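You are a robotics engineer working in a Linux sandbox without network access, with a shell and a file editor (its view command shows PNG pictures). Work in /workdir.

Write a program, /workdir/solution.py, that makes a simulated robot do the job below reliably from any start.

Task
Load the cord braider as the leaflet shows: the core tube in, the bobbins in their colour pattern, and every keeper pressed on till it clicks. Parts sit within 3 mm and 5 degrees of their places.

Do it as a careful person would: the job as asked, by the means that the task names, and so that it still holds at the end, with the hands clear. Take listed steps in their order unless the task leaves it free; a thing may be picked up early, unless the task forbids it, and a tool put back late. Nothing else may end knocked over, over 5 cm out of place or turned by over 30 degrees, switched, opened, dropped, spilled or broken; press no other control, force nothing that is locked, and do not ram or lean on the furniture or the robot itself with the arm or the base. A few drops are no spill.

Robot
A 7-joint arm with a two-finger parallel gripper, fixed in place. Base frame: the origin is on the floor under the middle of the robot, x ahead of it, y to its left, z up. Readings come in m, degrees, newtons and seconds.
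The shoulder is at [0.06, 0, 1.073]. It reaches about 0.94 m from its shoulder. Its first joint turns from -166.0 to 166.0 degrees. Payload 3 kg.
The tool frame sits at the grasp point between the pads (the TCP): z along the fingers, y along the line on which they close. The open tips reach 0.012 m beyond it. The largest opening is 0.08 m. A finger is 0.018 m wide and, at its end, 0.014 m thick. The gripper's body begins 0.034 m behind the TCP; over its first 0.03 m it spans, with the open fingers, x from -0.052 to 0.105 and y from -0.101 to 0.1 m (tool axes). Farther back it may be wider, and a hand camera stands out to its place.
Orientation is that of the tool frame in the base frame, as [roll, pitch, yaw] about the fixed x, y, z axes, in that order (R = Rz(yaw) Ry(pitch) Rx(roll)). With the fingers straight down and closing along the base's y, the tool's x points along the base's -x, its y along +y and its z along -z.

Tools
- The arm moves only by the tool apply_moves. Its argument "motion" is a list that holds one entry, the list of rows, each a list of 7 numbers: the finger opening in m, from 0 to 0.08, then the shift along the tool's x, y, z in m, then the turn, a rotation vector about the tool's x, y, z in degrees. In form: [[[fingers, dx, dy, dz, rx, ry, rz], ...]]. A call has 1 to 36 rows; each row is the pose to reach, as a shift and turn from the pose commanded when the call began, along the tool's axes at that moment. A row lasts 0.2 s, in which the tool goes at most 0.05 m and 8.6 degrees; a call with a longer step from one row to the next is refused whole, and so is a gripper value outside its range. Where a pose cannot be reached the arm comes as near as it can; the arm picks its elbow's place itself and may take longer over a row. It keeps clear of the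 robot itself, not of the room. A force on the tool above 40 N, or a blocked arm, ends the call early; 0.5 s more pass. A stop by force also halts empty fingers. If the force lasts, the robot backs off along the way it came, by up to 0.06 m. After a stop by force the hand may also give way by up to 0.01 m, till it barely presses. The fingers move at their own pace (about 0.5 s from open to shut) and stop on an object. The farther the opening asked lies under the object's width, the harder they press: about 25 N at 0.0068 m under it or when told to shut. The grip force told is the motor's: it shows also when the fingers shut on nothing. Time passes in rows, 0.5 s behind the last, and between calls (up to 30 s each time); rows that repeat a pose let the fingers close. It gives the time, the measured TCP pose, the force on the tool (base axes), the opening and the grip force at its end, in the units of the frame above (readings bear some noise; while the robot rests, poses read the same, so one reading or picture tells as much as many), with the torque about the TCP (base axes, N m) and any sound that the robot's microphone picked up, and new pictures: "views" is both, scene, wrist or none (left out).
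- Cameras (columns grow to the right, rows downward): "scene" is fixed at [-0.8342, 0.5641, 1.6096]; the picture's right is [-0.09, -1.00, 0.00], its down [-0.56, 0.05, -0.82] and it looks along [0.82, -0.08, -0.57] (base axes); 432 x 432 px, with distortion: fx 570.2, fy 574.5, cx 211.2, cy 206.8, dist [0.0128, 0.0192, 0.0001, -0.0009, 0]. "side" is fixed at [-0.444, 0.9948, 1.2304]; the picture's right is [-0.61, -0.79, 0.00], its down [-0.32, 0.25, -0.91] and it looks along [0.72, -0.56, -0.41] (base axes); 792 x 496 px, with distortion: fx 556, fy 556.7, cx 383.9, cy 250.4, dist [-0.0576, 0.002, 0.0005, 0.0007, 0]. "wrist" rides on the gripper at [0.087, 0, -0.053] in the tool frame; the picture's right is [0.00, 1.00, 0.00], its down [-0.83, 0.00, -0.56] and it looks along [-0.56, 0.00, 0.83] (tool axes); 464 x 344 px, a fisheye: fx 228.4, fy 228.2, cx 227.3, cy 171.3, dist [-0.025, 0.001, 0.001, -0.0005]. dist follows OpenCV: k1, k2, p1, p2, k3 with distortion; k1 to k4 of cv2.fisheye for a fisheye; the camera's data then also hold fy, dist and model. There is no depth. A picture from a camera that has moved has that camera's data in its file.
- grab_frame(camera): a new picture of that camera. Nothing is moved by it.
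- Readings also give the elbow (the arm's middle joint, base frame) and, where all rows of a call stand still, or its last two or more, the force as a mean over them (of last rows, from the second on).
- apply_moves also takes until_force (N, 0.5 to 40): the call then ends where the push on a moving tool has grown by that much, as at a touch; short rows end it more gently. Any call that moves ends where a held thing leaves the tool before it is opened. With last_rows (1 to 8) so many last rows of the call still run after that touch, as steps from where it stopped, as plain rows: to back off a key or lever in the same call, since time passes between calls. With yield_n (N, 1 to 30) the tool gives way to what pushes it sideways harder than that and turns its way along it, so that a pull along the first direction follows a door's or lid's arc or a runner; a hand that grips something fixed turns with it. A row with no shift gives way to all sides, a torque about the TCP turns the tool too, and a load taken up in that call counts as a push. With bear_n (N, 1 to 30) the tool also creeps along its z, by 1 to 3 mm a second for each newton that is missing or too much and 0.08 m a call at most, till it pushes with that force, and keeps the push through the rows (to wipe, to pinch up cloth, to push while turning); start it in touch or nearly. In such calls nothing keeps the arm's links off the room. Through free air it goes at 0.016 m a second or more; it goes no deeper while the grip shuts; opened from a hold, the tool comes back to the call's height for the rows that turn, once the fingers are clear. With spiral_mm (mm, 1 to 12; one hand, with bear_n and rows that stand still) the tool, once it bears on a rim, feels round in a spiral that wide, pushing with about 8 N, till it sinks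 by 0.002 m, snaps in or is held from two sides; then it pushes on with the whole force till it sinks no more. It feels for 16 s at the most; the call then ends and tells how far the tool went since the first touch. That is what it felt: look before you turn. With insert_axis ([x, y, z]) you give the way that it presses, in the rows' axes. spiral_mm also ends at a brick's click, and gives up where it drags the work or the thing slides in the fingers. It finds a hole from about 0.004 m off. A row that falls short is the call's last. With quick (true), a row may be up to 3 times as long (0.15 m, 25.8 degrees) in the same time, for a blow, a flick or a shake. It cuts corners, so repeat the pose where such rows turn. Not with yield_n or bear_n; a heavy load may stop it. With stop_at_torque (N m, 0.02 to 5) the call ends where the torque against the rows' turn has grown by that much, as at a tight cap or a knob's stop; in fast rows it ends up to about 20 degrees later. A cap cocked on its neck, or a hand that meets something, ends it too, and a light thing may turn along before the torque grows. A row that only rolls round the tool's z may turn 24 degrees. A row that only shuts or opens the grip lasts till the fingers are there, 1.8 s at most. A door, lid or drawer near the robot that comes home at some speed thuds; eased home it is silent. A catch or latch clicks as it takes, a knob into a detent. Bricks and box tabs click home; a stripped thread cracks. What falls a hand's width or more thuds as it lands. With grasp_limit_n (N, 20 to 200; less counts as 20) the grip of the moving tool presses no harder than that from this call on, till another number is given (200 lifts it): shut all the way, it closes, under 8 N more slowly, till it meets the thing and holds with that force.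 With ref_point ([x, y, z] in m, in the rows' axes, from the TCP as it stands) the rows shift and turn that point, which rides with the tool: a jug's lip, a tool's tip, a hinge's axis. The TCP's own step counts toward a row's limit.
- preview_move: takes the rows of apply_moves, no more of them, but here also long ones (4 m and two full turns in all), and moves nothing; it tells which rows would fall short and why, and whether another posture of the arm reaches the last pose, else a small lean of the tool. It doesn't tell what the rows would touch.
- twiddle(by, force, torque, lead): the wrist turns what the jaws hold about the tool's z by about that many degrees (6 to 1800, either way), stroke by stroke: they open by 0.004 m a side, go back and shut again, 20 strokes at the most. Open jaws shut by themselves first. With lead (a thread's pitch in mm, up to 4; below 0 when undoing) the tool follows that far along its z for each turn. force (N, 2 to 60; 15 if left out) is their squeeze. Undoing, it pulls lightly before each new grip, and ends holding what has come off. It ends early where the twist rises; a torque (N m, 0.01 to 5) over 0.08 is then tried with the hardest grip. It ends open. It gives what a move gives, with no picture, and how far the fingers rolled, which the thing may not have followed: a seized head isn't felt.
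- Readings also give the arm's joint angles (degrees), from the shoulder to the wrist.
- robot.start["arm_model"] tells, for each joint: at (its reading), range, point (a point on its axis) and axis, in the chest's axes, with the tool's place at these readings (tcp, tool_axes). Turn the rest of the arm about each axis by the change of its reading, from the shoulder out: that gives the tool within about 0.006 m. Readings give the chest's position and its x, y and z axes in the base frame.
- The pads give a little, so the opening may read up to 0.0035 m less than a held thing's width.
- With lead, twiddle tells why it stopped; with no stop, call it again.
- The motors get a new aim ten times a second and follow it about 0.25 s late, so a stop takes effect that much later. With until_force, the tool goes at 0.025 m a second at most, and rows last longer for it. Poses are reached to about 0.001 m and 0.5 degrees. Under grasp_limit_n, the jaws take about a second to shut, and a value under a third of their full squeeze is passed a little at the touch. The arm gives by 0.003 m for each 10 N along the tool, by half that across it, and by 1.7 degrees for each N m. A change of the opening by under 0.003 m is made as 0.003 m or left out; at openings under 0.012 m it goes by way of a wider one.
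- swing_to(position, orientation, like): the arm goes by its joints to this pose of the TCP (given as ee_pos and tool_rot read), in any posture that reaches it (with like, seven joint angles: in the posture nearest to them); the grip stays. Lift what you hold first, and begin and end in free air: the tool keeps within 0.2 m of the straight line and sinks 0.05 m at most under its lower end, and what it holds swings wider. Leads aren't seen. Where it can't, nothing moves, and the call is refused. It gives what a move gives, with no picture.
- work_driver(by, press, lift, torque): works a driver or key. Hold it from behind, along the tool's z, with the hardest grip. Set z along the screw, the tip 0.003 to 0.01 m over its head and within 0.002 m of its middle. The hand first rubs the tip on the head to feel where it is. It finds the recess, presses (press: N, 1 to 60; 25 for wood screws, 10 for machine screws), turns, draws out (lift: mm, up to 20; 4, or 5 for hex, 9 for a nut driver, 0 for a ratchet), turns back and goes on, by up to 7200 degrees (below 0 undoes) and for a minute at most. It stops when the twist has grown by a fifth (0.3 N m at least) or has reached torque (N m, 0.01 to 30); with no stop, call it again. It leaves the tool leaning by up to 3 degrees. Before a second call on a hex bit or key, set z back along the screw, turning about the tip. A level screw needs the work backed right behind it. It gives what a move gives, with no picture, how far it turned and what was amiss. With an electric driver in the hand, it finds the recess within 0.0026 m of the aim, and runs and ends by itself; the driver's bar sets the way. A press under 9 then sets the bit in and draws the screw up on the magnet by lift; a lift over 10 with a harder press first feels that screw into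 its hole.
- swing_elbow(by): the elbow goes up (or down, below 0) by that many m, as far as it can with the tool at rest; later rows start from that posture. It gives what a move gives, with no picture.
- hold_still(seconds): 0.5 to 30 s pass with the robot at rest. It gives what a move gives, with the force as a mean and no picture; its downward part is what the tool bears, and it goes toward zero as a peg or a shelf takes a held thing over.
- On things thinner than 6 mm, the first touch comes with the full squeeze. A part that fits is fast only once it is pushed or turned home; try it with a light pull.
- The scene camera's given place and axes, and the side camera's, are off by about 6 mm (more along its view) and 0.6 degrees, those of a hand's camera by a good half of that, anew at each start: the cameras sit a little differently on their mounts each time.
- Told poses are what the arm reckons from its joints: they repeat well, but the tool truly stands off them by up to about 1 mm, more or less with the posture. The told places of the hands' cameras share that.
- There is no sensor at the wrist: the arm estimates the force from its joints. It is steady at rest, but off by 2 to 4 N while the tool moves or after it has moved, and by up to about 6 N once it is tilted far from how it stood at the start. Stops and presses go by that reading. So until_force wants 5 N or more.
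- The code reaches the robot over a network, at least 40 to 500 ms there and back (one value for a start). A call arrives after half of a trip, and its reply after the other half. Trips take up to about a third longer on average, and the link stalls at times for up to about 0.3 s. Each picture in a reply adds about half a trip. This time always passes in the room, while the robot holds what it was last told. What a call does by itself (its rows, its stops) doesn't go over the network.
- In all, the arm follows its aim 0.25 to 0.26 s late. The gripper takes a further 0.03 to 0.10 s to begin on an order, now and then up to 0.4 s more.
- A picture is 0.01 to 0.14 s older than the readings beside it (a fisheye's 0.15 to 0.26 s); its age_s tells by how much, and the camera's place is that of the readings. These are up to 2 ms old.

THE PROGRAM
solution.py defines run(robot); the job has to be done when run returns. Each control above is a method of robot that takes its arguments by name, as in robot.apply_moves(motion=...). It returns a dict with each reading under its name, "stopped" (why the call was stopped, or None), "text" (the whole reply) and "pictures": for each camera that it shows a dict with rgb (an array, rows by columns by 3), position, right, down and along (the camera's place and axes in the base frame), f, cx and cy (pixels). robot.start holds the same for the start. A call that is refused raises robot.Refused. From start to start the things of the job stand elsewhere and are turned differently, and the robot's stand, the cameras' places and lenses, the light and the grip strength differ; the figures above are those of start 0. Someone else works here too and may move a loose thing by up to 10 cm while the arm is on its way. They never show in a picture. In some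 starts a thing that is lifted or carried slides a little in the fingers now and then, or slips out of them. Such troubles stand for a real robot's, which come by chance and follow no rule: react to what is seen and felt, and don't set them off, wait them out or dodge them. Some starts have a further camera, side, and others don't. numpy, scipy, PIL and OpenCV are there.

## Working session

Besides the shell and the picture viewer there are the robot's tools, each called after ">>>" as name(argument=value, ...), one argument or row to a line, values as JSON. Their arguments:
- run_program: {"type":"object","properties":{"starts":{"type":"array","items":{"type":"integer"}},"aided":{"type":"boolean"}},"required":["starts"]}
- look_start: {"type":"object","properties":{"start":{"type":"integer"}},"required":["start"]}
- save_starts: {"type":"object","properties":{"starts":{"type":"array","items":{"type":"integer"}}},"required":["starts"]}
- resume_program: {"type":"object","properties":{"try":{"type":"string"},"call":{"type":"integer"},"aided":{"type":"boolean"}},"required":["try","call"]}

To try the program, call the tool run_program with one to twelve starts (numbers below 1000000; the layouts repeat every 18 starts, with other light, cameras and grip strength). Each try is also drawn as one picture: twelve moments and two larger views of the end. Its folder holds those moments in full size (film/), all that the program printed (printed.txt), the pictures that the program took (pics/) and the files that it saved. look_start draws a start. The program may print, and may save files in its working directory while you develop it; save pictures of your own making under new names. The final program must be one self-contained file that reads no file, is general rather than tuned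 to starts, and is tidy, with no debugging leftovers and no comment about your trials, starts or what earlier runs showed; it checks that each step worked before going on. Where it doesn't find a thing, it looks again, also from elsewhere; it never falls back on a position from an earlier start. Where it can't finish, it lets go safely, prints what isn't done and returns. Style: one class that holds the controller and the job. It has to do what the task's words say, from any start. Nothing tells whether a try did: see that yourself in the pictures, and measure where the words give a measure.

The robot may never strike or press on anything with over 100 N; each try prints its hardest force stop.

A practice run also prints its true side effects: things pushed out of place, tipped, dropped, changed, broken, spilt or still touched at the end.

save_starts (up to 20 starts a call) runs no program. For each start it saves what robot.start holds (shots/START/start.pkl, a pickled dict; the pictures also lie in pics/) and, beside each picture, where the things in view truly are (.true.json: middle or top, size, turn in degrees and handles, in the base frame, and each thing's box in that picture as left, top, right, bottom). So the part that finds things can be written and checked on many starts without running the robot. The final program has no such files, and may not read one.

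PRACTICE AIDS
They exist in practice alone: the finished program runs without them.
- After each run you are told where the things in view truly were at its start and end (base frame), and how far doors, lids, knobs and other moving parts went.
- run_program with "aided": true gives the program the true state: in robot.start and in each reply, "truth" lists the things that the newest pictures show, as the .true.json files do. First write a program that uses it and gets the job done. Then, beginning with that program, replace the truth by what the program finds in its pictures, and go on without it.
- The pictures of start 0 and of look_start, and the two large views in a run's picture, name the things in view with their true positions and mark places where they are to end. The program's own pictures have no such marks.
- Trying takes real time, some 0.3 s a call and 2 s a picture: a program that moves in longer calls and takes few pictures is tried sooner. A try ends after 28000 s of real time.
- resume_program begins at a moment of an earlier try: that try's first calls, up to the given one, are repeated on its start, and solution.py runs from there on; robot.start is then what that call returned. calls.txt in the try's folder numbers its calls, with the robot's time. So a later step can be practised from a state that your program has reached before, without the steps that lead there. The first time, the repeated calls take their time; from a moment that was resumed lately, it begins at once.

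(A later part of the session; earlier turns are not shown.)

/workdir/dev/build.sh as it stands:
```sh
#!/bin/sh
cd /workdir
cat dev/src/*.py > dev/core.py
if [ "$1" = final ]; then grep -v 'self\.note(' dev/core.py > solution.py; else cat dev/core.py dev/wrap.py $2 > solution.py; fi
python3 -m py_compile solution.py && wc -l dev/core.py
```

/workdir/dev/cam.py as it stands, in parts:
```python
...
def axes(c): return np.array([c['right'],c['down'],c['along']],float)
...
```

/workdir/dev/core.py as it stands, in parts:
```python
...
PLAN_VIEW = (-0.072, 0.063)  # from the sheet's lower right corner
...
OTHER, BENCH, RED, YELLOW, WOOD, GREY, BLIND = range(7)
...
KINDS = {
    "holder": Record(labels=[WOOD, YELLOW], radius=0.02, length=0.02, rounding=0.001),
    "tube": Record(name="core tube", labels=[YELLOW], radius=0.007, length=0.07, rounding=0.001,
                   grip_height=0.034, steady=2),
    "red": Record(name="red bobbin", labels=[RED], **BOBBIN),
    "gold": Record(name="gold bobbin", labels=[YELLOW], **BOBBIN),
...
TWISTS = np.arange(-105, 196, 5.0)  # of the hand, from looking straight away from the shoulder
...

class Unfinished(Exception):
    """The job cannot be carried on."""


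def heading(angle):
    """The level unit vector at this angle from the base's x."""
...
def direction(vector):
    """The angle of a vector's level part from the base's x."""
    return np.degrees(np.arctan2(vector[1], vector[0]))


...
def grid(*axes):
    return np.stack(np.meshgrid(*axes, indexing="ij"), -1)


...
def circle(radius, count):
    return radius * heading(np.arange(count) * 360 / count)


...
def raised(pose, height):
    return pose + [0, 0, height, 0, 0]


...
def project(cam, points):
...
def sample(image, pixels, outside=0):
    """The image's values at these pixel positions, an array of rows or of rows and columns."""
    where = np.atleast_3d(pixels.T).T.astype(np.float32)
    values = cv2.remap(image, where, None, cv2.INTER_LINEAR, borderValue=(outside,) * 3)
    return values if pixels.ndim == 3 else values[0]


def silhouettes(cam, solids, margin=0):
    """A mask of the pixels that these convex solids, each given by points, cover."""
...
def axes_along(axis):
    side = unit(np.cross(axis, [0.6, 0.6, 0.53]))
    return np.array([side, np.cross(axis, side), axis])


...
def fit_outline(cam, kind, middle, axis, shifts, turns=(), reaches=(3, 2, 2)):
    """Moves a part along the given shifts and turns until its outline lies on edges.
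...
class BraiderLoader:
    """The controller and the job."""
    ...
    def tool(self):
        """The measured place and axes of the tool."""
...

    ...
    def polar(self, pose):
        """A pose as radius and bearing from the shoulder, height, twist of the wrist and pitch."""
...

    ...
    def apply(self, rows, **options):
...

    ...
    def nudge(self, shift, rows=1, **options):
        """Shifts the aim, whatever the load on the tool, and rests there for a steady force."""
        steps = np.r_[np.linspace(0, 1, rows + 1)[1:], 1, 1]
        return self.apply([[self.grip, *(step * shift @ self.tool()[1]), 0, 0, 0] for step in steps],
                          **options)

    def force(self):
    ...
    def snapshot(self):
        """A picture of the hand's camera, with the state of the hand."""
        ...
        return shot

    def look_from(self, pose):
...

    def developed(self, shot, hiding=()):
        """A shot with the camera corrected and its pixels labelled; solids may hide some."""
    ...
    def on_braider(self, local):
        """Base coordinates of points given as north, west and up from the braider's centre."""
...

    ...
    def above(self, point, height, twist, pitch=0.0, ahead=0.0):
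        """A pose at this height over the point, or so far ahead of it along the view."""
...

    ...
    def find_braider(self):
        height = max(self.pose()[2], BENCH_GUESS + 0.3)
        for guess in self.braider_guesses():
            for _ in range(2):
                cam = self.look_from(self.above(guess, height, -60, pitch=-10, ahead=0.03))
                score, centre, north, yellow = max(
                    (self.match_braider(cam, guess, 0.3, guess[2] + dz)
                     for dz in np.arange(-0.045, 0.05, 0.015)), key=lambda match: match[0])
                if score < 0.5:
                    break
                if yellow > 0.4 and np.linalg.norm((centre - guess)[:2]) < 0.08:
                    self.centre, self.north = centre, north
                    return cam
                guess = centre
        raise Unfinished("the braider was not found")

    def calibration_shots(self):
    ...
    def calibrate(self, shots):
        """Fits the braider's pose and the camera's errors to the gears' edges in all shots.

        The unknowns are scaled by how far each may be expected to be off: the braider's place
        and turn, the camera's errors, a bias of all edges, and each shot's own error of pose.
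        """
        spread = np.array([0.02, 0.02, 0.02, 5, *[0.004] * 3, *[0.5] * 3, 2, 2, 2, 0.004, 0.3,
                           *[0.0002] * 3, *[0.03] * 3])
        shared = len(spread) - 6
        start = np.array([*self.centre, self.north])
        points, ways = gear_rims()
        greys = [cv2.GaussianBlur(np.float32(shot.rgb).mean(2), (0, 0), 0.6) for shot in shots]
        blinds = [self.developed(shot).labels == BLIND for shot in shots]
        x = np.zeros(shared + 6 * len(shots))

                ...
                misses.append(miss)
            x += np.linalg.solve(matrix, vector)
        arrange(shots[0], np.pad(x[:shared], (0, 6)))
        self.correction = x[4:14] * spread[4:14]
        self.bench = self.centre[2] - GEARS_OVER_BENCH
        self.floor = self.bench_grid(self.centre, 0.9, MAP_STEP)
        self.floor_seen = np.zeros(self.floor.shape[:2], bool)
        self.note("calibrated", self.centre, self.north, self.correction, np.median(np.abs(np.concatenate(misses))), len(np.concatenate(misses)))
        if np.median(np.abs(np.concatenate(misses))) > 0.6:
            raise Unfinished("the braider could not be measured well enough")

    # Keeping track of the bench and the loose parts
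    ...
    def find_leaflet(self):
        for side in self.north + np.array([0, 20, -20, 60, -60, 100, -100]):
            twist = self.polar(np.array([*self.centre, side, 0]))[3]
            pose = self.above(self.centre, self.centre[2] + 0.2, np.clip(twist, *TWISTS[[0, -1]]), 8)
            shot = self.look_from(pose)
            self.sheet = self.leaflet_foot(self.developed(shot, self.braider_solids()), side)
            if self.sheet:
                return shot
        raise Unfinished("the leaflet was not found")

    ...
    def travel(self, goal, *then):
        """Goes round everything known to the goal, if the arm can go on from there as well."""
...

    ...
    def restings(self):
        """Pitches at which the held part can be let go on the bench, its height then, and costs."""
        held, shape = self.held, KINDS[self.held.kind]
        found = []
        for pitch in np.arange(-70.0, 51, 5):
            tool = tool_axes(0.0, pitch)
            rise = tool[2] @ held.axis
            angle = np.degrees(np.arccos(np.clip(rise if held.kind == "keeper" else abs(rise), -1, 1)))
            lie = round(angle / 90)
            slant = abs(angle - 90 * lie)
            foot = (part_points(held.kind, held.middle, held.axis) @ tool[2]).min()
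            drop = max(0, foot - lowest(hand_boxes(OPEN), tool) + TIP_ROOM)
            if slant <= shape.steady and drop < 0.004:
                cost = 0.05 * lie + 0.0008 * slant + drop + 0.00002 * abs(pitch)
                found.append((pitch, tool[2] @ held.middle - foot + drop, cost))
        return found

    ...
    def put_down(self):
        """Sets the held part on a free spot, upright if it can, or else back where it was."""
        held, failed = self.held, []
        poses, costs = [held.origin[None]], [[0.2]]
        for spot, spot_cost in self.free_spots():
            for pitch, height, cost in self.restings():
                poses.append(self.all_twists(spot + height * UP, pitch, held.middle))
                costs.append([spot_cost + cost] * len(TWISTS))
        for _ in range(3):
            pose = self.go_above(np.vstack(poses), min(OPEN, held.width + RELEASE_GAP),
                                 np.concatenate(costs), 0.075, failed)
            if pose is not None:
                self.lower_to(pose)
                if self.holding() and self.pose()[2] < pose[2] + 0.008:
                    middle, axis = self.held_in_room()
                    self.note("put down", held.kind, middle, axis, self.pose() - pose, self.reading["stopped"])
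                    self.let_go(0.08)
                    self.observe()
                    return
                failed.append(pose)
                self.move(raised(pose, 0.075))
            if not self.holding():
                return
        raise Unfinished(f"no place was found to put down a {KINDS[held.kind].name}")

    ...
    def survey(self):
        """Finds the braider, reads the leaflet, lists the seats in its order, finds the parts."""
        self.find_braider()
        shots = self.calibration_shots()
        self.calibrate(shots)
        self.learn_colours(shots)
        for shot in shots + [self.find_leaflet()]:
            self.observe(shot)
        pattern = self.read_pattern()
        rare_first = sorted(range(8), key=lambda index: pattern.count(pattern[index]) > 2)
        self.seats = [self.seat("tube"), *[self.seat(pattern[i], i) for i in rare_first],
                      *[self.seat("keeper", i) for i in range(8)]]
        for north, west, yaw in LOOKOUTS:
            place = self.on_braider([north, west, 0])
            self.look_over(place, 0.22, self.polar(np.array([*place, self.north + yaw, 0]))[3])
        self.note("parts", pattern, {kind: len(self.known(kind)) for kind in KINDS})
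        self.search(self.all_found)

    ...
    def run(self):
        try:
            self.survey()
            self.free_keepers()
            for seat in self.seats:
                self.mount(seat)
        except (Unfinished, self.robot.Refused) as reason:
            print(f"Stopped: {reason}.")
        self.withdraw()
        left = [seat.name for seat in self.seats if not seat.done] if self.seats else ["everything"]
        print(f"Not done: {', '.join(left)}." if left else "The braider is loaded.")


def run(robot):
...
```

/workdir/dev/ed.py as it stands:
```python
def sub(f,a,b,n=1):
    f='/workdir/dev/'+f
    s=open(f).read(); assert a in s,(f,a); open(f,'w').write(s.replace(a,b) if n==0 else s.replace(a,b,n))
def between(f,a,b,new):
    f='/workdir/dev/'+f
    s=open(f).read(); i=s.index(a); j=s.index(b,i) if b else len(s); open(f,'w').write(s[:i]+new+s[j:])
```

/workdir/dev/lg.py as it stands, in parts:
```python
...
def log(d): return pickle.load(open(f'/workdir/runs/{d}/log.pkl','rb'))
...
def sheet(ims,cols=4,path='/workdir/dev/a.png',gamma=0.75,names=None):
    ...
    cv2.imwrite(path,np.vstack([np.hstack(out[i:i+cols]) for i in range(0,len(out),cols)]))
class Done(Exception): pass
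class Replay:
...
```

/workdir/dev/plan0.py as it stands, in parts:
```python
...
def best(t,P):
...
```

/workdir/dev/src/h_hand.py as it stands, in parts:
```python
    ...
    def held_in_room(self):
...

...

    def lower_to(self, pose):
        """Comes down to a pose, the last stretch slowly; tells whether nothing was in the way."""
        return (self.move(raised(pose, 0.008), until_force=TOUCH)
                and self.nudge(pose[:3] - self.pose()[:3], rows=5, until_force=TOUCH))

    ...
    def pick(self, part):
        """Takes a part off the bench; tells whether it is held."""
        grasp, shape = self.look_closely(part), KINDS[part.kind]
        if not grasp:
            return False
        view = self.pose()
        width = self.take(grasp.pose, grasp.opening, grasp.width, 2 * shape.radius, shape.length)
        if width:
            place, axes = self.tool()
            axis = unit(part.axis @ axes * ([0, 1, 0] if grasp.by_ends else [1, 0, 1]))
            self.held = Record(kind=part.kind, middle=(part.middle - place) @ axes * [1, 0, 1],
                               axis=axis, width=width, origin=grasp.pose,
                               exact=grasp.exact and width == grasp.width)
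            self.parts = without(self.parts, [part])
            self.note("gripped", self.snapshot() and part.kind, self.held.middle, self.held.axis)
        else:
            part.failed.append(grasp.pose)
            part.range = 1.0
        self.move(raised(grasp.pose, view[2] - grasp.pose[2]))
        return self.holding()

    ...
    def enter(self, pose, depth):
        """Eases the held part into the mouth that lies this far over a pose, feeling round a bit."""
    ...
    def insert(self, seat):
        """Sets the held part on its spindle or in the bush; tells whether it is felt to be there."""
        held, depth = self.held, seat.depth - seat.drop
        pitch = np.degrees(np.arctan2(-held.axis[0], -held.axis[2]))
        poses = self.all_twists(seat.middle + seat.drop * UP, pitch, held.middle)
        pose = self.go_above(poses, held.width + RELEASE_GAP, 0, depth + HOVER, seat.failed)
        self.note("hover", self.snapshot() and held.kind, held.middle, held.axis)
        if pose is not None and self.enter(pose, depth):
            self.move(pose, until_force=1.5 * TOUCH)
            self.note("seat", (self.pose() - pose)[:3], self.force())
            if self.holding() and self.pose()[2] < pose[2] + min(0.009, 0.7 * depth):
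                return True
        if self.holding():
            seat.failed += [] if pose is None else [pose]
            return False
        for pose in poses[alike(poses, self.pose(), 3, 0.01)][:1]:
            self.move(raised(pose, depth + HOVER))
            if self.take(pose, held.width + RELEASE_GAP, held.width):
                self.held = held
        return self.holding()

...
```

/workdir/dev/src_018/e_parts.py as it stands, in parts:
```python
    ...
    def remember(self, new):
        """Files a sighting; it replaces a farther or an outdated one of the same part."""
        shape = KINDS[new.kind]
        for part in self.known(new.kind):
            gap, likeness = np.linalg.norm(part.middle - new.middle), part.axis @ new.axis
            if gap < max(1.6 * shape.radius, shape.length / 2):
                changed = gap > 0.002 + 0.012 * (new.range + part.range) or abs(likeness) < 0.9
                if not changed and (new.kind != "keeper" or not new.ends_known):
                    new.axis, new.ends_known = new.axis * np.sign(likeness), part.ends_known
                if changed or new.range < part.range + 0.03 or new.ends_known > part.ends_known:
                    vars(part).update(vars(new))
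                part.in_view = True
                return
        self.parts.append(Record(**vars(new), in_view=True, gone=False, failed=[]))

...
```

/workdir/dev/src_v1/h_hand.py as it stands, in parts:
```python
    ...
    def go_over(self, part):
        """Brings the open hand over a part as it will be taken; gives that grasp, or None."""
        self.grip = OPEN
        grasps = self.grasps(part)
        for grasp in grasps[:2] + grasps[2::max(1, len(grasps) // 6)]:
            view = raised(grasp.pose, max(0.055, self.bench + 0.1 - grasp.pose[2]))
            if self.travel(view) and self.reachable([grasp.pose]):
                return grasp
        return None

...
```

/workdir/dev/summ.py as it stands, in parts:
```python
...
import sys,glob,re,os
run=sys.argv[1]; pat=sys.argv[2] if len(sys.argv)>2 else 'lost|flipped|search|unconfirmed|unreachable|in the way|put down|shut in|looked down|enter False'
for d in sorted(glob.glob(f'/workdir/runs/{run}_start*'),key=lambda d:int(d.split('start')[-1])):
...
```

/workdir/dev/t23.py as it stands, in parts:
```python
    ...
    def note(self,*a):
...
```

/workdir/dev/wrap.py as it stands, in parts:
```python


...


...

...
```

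```bash
cd /workdir/dev && python3 - <<'EOF'
from ed import *
sub('src/h_hand.py','''        self.note("hover", self.snapshot() and held.kind, held.middle, held.axis)
        if pose is not None and self.enter(pose, depth):
''','''        if pose is not None and self.sits_true() and self.enter(pose, depth):
''')
sub('src/h_hand.py','''            self.note("gripped", self.snapshot() and part.kind, self.held.middle, self.held.axis)
''','')
sub('src/h_hand.py','''    def lower_to(self, pose):
''','''    def sits_true(self):
        """Whether a picture shows the held part as it was taken; if it has slid, notes where to."""
        held, cam = self.held, self.developed(self.snapshot())
        (middle, axis), (x, y, z) = self.held_in_room(), cam.tool.T
        fit = max((fit_outline(cam, held.kind, middle + slide * x, axis,
                               [0.002 * x, 0.0005 * y, 0.0004 * z], [4 * y])
                   for slide in np.arange(-0.012, 0.013, 0.002)), key=lambda fit: fit.merit)
        foot_slide = (fit.middle - middle - KINDS[held.kind].length / 2 * (fit.axis - axis)) @ x
        self.note("sits", held.kind, fit.merit, foot_slide)
        if fit.merit > 0.5 and abs(foot_slide) > 0.0025:
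            held.middle, held.axis = (fit.middle - cam.place) @ cam.tool, fit.axis @ cam.tool
        return fit.merit > 0.5 and abs(foot_slide) <= 0.0025

    def lower_to(self, pose):
''')
sub('src/e_parts.py','''            if gap < max(1.6 * shape.radius, shape.length / 2):
''','''            if gap < shape.radius / 2 and abs(likeness) < 0.9 and new.seen < min(0.85, part.seen):
                return  # a half-hidden outline does not show that a part has toppled
            if gap < max(1.6 * shape.radius, shape.length / 2):
''')
EOF
sh build.sh dev; sed -n '3,18p' ../runs/019_start50/notes.txt | cut -c1-200; python3 - <<'EOF'
from lg import *
L=log('019_start50')
for i in range(47,74):
    n,k,o=L[i]
    print(i,n,o.get('ee_pos'),o.get('tool_rot'),o.get('joint angles'),o.get('text','')[:130] if n=='preview_move' else len(k.get('motion',[[]])[0]))
EOF
```

```text
1488 dev/core.py
49 shut in? [ 0.3682 -0.1075  0.7477] (np.float64(0.008345790011605415), array([-64.24839539,  25.        ])) (np.float64(0.004374844009923514), array([145.75160461,  -5.        ]))
49 grasp keeper [ 0.3682 -0.1075  0.7477] [0. 0. 1.] True [145.7516  -5.    ] 0.0326 0.007981949 0.0044 False False
52 unreachable
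52 grasp keeper [ 0.3682 -0.1075  0.7477] [0. 0. 1.] True [-24.2484  10.    ] 0.0326 0.008460227 0.0046 False False
55 grasp keeper [ 0.3686 -0.1087  0.7477] [0. 0. 1.] True [-24.4254  10.    ] 0.0326 0.008004022 0.0042 False True
59 took (np.float64(0.0206), 0.0206, 0.0168) 0.0204 [ 0.0006 -0.0004 -0.0003]
60 gripped keeper [0.002  0.     0.0069] [-0.1788 -0.     -0.9839]
63 above [ 0.0724 -0.4513  0.7551 -3.5472 10.    ] 0.0406 0
65 put down keeper [ 0.0715 -0.4512  0.7486] [-0.0001 -0.0017  1.    ] [-0.0002  0.      0.0006 -0.0349  0.3   ] None
68 grasp tube [ 0.2985 -0.5317  0.7743] [0. 0. 1.] True [-20.8643   0.    ] 0.026 0.037 0.0 False False
68 flipped [  0.4514 -88.5019   0.8358  84.8842  10.2   ] [27.6, -22.1, -124.0, 146.4, -20.9, 23.0, -75.3]
69   raised [  0.4498 -88.4456   0.989   84.8279  10.2   ] [-26.9, -23.4, -64.4, 143.6, -14.8, 47.1, -75.8]
70   swung [  0.4203 -88.5005   1.0593  -0.1995   0.    ] [-85.8, -21.3, -2.6, 142.9, -1.0, 58.4, 1.0] None
73 grasp tube [ 0.2984 -0.5316  0.7743] [0. 0. 1.] True [-20.8698   0.    ] 0.026 0.037 -0.0004 False True
77 took (np.float64(0.014), 0.014, 0.07) 0.0136 [-0.0004  0.0004 -0.0002]
78 gripped tube [-0.0004 -0.      0.0338] [-0.0035 -0.     -1.    ]
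47 apply_moves [0.6997, 0.036, 1.0024] [179.6, -10.0, 134.8] [23.4, 25.6, -26.3, 95.1, 19.5, 70.0, 36.0] 18
48 grab_frame None None None 0
49 preview_move None None None would fall short: row 14, 15, 16, 17, 18, 19, 20 (row 14: joint 2, 7 at its end (1 is at the shoulder); short by 0.002 m and 28.0 
50 preview_move None None None would fall short: row 16, 17, 18, 19, 20, 21, 22, 23 (row 16: joint 2, 7 at its end (1 is at the shoulder); short by 0.002 m and 2
51 preview_move None None None would fall short: row 14, 15, 16, 17, 18, 19, 20 (row 14: joint 2, 7 at its end (1 is at the shoulder); short by 0.002 m and 28.0 
52 preview_move None None None every row is in reach
53 apply_moves [0.3668, -0.1067, 0.8405] [-179.7, 9.8, 155.6] [5.4, -4.0, -36.5, 171.9, -44.7, 2.1, 37.8] 20
54 grab_frame None None None 0
55 apply_moves [0.3688, -0.1093, 0.8407] [179.8, 9.8, 155.5] [7.4, -4.0, -38.0, 172.0, -39.9, 1.8, 33.6] 2
56 apply_moves [0.3688, -0.1087, 0.7636] [179.8, 10.2, 155.5] [8.9, 23.9, -35.7, 166.7, -39.9, -21.6, 40.3] 3
57 apply_moves [0.369, -0.1089, 0.7545] [179.8, 10.2, 155.5] [8.6, 26.7, -34.9, 165.8, -39.0, -23.6, 40.5] 7
58 apply_moves [0.3692, -0.1091, 0.7548] [-179.9, 10.3, 155.8] [9.2, 26.7, -35.2, 165.9, -38.7, -23.6, 40.1] 3
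59 grab_frame None None None 0
60 apply_moves [0.368, -0.1092, 0.8404] [-179.9, 10.0, 155.5] [12.2, -3.9, -44.0, 171.4, -46.4, 2.0, 38.7] 4
61 preview_move None None None every row is in reach
62 apply_moves [0.073, -0.4511, 0.8299] [179.8, 9.8, 176.4] [29.8, -22.7, -126.2, 146.0, -22.2, 22.7, -74.1] 19
63 apply_moves [0.0731, -0.4522, 0.7621] [179.9, 10.3, 176.4] [44.2, -32.6, -143.8, 142.2, -34.5, 15.0, -66.5] 3
64 apply_moves [0.0722, -0.4513, 0.7557] [179.9, 10.3, 176.4] [45.3, -33.4, -145.2, 141.9, -35.4, 14.3, -66.0] 7
65 apply_moves [0.0722, -0.4513, 0.7557] [179.9, 10.3, 176.4] [45.3, -33.4, -145.2, 141.9, -35.4, 14.3, -66.0] 3
66 apply_moves [0.072, -0.4512, 0.8358] [-179.9, 10.2, 176.4] [27.6, -22.1, -124.0, 146.4, -20.9, 23.0, -75.3] 3
67 grab_frame None None None 0
68 apply_moves [0.0724, -0.4496, 0.989] [-179.9, 10.2, 176.4] [-26.9, -23.4, -64.4, 143.6, -14.8, 47.1, -75.8] 7
69 swing_to [0.0712, -0.4202, 1.0593] [179.9, 0.0, 91.3] [-85.8, -21.3, -2.6, 142.9, -1.0, 58.4, 1.0] 0
70 preview_move None None None every row is in reach
71 apply_moves [0.2985, -0.5308, 0.8624] [-179.9, -0.3, 159.3] [-70.3, 23.4, 4.6, 120.4, -3.5, 36.5, -42.6] 19
72 grab_frame None None None 0
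73 apply_moves [0.2979, -0.5317, 0.8628] [-180.0, 0.2, 159.3] [-70.7, 23.4, 4.8, 120.5, -3.0, 36.0, -43.2] 2
```

```bash
cd /workdir && cat > dev/b1.py <<'EOF'
    print(j.held.middle, j.held.axis)
    print(j.sits_true(), j.held.middle, j.held.axis)
    j.put_down()
    print(open("notes.txt").read())
EOF
OMP_NUM_THREADS=1 python3 dev/resume.py 018_start40 56 dev/b1.py
```

```text
1488 dev/core.py
replayed to 56 
```

>>> resume_program(
  try="018_start40",
  call=56,
  aided=true,
)

```text
start 40: the program ran to its end; ended at 115 s after 8 calls; force stops 0; side effects: none; picture: runs/020_start40/film.png
truly, at the start (base frame, m): red bobbin middle [0.272, 0.565, 0.766], turned 92.0 degrees; gold bobbin middle [0.38, 0.632, 0.766], turned 117.0 degrees; red bobbin middle [0.248, 0.33, 0.766], turned 101.0 degrees; white bobbin middle [0.315, 0.499, 0.766], turned 33.0 degrees; red bobbin middle [0.426, 0.591, 0.766], turned 109.0 degrees; red bobbin middle [0.216, 0.43, 0.766], turned -95.0 degrees; gold bobbin middle [0.284, 0.407, 0.766], turned 76.0 degrees; red bobbin middle [0.142, 0.648, 0.766], turned 141.0 degrees; brass core tube middle [0.744, 0.157, 0.775], turned -45.0 degrees; bobbin keeper middle [0.666, 0.154, 0.748], turned -88.0 degrees; bobbin keeper middle [0.564, 0.174, 0.748], turned 39.0 degrees; bobbin keeper middle [0.837, 0.243, 0.748], turned -2.0 degrees; bobbin keeper middle [0.588, 0.451, 0.748], turned 57.0 degrees; bobbin keeper middle [0.578, 0.122, 0.748], turned 115.0 degrees; bobbin keeper middle [0.714, 0.21, 0.748], turned -44.0 degrees; bobbin keeper middle [0.321, 0.231, 0.748], turned 85.0 degrees
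truly, at the end (base frame, m): red bobbin middle [0.272, 0.565, 0.766], turned 92.0 degrees; gold bobbin middle [0.38, 0.632, 0.766], turned 117.0 degrees; red bobbin middle [0.248, 0.33, 0.766], turned 101.0 degrees; white bobbin middle [0.315, 0.499, 0.766], turned 33.0 degrees; red bobbin middle [0.426, 0.591, 0.766], turned 109.0 degrees; red bobbin middle [0.216, 0.43, 0.766], turned -95.0 degrees; gold bobbin middle [0.284, 0.407, 0.766], turned 76.0 degrees; red bobbin middle [0.142, 0.648, 0.766], turned 141.0 degrees; brass core tube middle [0.744, 0.157, 0.775], turned -45.0 degrees; bobbin keeper middle [0.666, 0.154, 0.748], turned -88.0 degrees; bobbin keeper middle [0.564, 0.174, 0.748], turned 39.0 degrees; bobbin keeper middle [0.837, 0.243, 0.748], turned -2.0 degrees; bobbin keeper middle [0.588, 0.451, 0.748], turned 57.0 degrees; bobbin keeper middle [0.578, 0.122, 0.748], turned 115.0 degrees; bobbin keeper middle [0.083, 0.511, 0.748], turned 139.0 degrees; bobbin keeper middle [0.661, 0.298, 0.748], turned 161.0 degrees
[ 0.00149512 -0.          0.00793306] [-0.17536906 -0.         -0.98450276]
False [ 0.00998855 -0.00002339  0.00786481] [-0.07029367 -0.         -0.99752634]
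2 sits keeper 0.6998 0.0076
4 above [  0.0804   0.5188   0.7571 107.4032   5.    ] 0.0492 0
6 put down keeper [0.0833 0.51   0.7494] [ 0.0051 -0.0161  0.9999] [   0.0001    0.        0.001  -360.0032    0.    ] None

cpu 0.8 calls 9
```

```bash
cd /workdir && sh dev/build.sh final && awk 'length>100{print FILENAME":"FNR": "length": "$0}' dev/src/*.py | grep -v 'self.note' ; python3 - <<'EOF'
import ast,re,collections
src=open('/workdir/solution.py').read(); t=ast.parse(src)
names=[]
for n in ast.walk(t):
    if isinstance(n,ast.FunctionDef): names.append(n.name)
for n in t.body:
    if isinstance(n,ast.Assign):
        for x in ast.walk(n.targets[0]):
            if isinstance(x,ast.Name): names.append(x.id)
print([n for n in names if len(re.findall(r'\b'+n+r'\b',src))<2])
for f in ast.walk(t):
    if isinstance(f,ast.FunctionDef):
        st=collections.Counter(x.id for x in ast.walk(f) if isinstance(x,ast.Name) and isinstance(x.ctx,ast.Store)); ld={x.id for x in ast.walk(f) if isinstance(x,ast.Name) and isinstance(x.ctx,ast.Load)}
        u=[k for k in st if k not in ld and k!='_']+[a.arg for a in f.args.args if a.arg not in ld and a.arg!='self']
        if u: print(f.name,u)
print([f.name for f in ast.walk(t) if isinstance(f,ast.FunctionDef) and not ast.get_docstring(f)])
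print(len(src.split('\n')))
EOF
python3 -m pyflakes solution.py 2>&1 | head -3
```

```text
1488 dev/core.py
dev/src/b_geo.py:244: 101:     rings = ((radius - cut, -half), (radius, cut - half), (radius, half - cut), (radius - cut, half))
dev/src/c_arm.py:80: 101:         return self.apply([[self.grip, *(step * shift @ self.tool()[1]), 0, 0, 0] for step in steps],
dev/src/c_arm.py:103: 105:                 self.reading = self.robot.swing_to(position=goal[:3].tolist(), orientation=turn.tolist(),
dev/src/c_arm.py:146: 101:         cam.labels[silhouettes(cam, [cam.place + points @ cam.tool.T for points in hand], 6)] = BLIND
dev/src/d_braider.py:117: 101:                     return project(cam, self.on_braider(points[seen][sharp])) + bias * normals[sharp]
dev/src/e_parts.py:50: 101:             for foot in floor[(score == cv2.dilate(score, core)) & (filled > 0.25) & (around > 0.2)]:
dev/src/e_parts.py:72: 102:         """A part fitted near this place, from the likeliest of these axes; None if it isn't there."""
dev/src/e_parts.py:90: 101:         """Whether a fitted outline lies on edges, with the part's colour in it and bench outside."""
dev/src/e_parts.py:145: 103:             hole, rim = (sample(cam.brightness, project(cam, end + circle(r, 16) @ axes_along(facing)))
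dev/src/f_leaflet.py:30: 101:             pose = self.above(self.centre, self.centre[2] + 0.2, np.clip(twist, *TWISTS[[0, -1]]), 8)
dev/src/f_leaflet.py:75: 104:         self.sheet.corner = self.sheet.corner + (local[best[1:]][0] - PLAN_VIEW[0]) * self.sheet.axes[0]
dev/src/g_plan.py:75: 101:         """The pose that is best for its cost, its room, its strain and earlier failures, or None."""
dev/src/g_plan.py:119: 103:             yaws = direction(part.axis) + grid([0, 90, 180, 270], [0, -12, 12, -24, 24]).sum(2).ravel()
dev/src/g_plan.py:173: 103:             angle = np.degrees(np.arccos(np.clip(rise if held.kind == "keeper" else abs(rise), -1, 1)))
dev/src/h_hand.py:68: 105:             if self.travel(raised(grasp.pose, max(0.055, self.bench + 0.1 - grasp.pose[2])), grasp.pose):
dev/src/h_hand.py:133: 101:         """Eases the held part into the mouth that lies this far over a pose, feeling round a bit."""
dev/src/h_hand.py:147: 101:         """Sets the held part on its spindle or in the bush; tells whether it is felt to be there."""
dev/src/z_job.py:22: 101:         """The part to take next: the handiest of this kind, else one that is in its way, or None."""
['__init__']
put_down ['middle', 'axis']
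['unit', 'without', 'nearest_first', 'tool_axes', 'grid', 'box_points', 'circle', 'raised', 'told_camera', 'project', 'disc', 'labelled', 'labels_at', 'labels_under', 'part_surface', 'axes_turned', 'axes_along', 'run', 'placed', '__init__', 'pose', 'from_polar', 'rows', 'apply', 'force', 'set_grip', 'look_from', 'carriers', 'find_braider', 'calibration_shots', 'braider_solids', 'bench_grid', 'map_value', 'known', 'trusted', 'find_leaflet', 'behind_sheet', 'obstacles', 'held_in_room', 'let_go', 'run', 'model', 'arrange', 'colour_at', 'overlap', 'consider', 'printed', 'model']
1468
python3.13: No module named pyflakes
```

```bash
cd /workdir/dev && python3 - <<'EOF'
from ed import *
import re,glob
sub('src/b_geo.py','''class Unfinished(Exception):
    """The job cannot be carried on."""


''','')
for f in glob.glob('src/*.py'):
    s=open(f).read(); open(f,'w').write(s.replace('raise Unfinished(','raise RuntimeError('))
sub('src/z_job.py','''        except (Unfinished, self.robot.Refused) as reason:
''','''        except Exception as reason:
            self.note("stopped", __import__("traceback").format_exc())
''')
sub('src/b_geo.py','''    rings = ((radius - cut, -half), (radius, cut - half), (radius, half - cut), (radius - cut, half))
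''','''    rings = zip((radius - cut, radius, radius, radius - cut), (-half, cut - half, half - cut, half))
''')
sub('src/c_arm.py','''        steps = np.r_[np.linspace(0, 1, rows + 1)[1:], 1, 1]
        return self.apply([[self.grip, *(step * shift @ self.tool()[1]), 0, 0, 0] for step in steps],
                          **options)
''','''        steps = np.outer(np.r_[np.linspace(0, 1, rows + 1)[1:], 1, 1], shift @ self.tool()[1])
        return self.apply([[self.grip, *step, 0, 0, 0] for step in steps], **options)
''')
sub('src/c_arm.py','''                self.reading = self.robot.swing_to(position=goal[:3].tolist(), orientation=turn.tolist(),
                                                   like=[float(bearing), -20, 0, 140, 0, 60, 0])
''','''                self.reading = self.robot.swing_to(
                    position=goal[:3].tolist(), orientation=turn.tolist(),
                    like=[float(bearing), -20, 0, 140, 0, 60, 0])
''')
sub('src/c_arm.py','''        cam.labels[silhouettes(cam, [cam.place + points @ cam.tool.T for points in hand], 6)] = BLIND
''','''        cam.labels[silhouettes(cam, [cam.place + box @ cam.tool.T for box in hand], 6)] = BLIND
''')
sub('src/d_braider.py','''                    return project(cam, self.on_braider(points[seen][sharp])) + bias * normals[sharp]
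''','''                    rims = self.on_braider(points[seen][sharp])
                    return project(cam, rims) + bias * normals[sharp]
''')
sub('src/d_braider.py','''        and turn, the camera's errors, a bias of all edges, and each shot's own error of pose.
''','''        and turn, the camera's errors, a bias of all edges, and each shot's own error of pose.
        Tells whether the fit is good.
''')
sub('src/d_braider.py','''        if np.median(np.abs(np.concatenate(misses))) > 0.6:
            raise RuntimeError("the braider could not be measured well enough")
''','''        return np.median(np.abs(np.concatenate(misses))) < 0.6

    def measure_braider(self):
        """Finds the braider and calibrates the camera on it; gives the shots that this took."""
        for _ in range(2):
            self.correction = np.zeros(10)
            self.find_braider()
            shots = self.calibration_shots()
            if self.calibrate(shots):
                return shots
        raise RuntimeError("the braider could not be measured well enough")
''')
sub('src/d_braider.py','''                    self.centre, self.north = centre, north
                    return cam
''','''                    self.centre, self.north = centre, north
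                    return
''')
sub('src/z_job.py','''        self.find_braider()
        shots = self.calibration_shots()
        self.calibrate(shots)
''','''        shots = self.measure_braider()
''')
sub('src/e_parts.py','''            for foot in floor[(score == cv2.dilate(score, core)) & (filled > 0.25) & (around > 0.2)]:
''','''            peaks = score == cv2.dilate(score, core)
            for foot in floor[peaks & (filled > 0.25) & (around > 0.2)]:
''')
sub('src/e_parts.py','''from the likeliest of these axes; None if it isn't there."""''','''from the likeliest of these axes, or None."""''')
sub('src/e_parts.py','''"""Whether a fitted outline lies on edges, with the part's colour in it and bench outside."""''','''"""Whether a fitted outline lies on edges, with the part's colour in it, bench outside."""''')
sub('src/e_parts.py','''            hole, rim = (sample(cam.brightness, project(cam, end + circle(r, 16) @ axes_along(facing)))
                         for r in (0.002, 0.007))
''','''            ring = circle(1, 16) @ axes_along(facing)
            hole, rim = (sample(cam.brightness, project(cam, end + radius * ring))
                         for radius in (0.002, 0.007))
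''')
sub('src/f_leaflet.py','''            twist = self.polar(np.array([*self.centre, side, 0]))[3]
            pose = self.above(self.centre, self.centre[2] + 0.2, np.clip(twist, *TWISTS[[0, -1]]), 8)
            shot = self.look_from(pose)
''','''            twist = np.clip(self.polar(np.array([*self.centre, side, 0]))[3], *TWISTS[[0, -1]])
            shot = self.look_from(self.above(self.centre, self.centre[2] + 0.2, twist, 8))
''')
sub('src/f_leaflet.py','''        self.sheet.corner = self.sheet.corner + (local[best[1:]][0] - PLAN_VIEW[0]) * self.sheet.axes[0]
''','''        self.sheet.corner += (local[best[1:]][0] - PLAN_VIEW[0]) * self.sheet.axes[0]
''')
sub('src/g_plan.py','''"""The pose that is best for its cost, its room, its strain and earlier failures, or None."""''','''"""The pose that is best for its cost, room, strain and earlier failures, or None."""''')
sub('src/g_plan.py','''            yaws = direction(part.axis) + grid([0, 90, 180, 270], [0, -12, 12, -24, 24]).sum(2).ravel()
''','''            turns = np.add.outer([0, 90, 180, 270], [0, -12, 12, -24, 24])
            yaws = direction(part.axis) + turns.ravel()
''')
sub('src/g_plan.py','''            rise = tool[2] @ held.axis
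            angle = np.degrees(np.arccos(np.clip(rise if held.kind == "keeper" else abs(rise), -1, 1)))
''','''            rise = np.clip(tool[2] @ held.axis, -1, 1)
            angle = np.degrees(np.arccos(rise if held.kind == "keeper" else abs(rise)))
''')
sub('src/h_hand.py','''            if self.travel(raised(grasp.pose, max(0.055, self.bench + 0.1 - grasp.pose[2])), grasp.pose):
''','''            view = raised(grasp.pose, max(0.055, self.bench + 0.1 - grasp.pose[2]))
            if self.travel(view, grasp.pose):
''')
sub('src/h_hand.py','''"""Eases the held part into the mouth that lies this far over a pose, feeling round a bit."""''','''"""Eases the held part into the mouth that lies this far over a pose, feeling round."""''')
sub('src/h_hand.py','''tells whether it is felt to be there."""''','''tells whether it is felt there."""''')
sub('src/h_hand.py','''                    middle, axis = self.held_in_room()
                    self.note("put down", held.kind, middle, axis,''','''                    self.note("put down", held.kind, *self.held_in_room(),''')
sub('src/z_job.py','''"""The part to take next: the handiest of this kind, else one that is in its way, or None."""''','''"""The part to take next: the handiest of this kind, else one in its way, or None."""''')
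EOF
sh build.sh final; awk 'length>100' ../solution.py; sh build.sh dev; sed -i 's/|enter False/|enter False|stopped/' summ.py; cat >> summ.py <<'EOF'
    S=[(l.split()[0],float(l.split()[3]),float(l.split()[4])) for l in N if re.match(r'\d+ sits',l)]
    bad=[s for s in S if s[1]<0.58 or abs(s[2])>0.002]
    if bad: print('     sits',bad)
EOF
grep -n "Unfinished" ../solution.py; cd /workdir/dev; OMP_NUM_THREADS=1 python3 - <<'EOF'
from lg import *
import core as C
C.BraiderLoader.note=lambda *a:None
r=Replay(log('018_start35')); j=C.BraiderLoader(r)
try: j.run()
except Done as e: print('done',r.i,e)
EOF
```

```text
1496 dev/core.py
1496 dev/core.py
Stopped: diverged at 59: apply_moves vs grab_frame.
Not done: core tube in the bush, gold bobbin on the west spindle, gold bobbin on the south-east spindle, white bobbin on the north-east spindle, red bobbin on the north spindle, red bobbin on the north-west spindle, red bobbin on the south-west spindle, red bobbin on the south spindle, red bobbin on the east spindle, keeper on the north spindle, keeper on the north-west spindle, keeper on the west spindle, keeper on the south-west spindle, keeper on the south spindle, keeper on the south-east spindle, keeper on the east spindle, keeper on the north-east spindle.
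```

```bash
cd /workdir/dev && sed -i 's/class Done(Exception)/class Done(BaseException)/' lg.py && sh build.sh dev
```

```text
1496 dev/core.py
```

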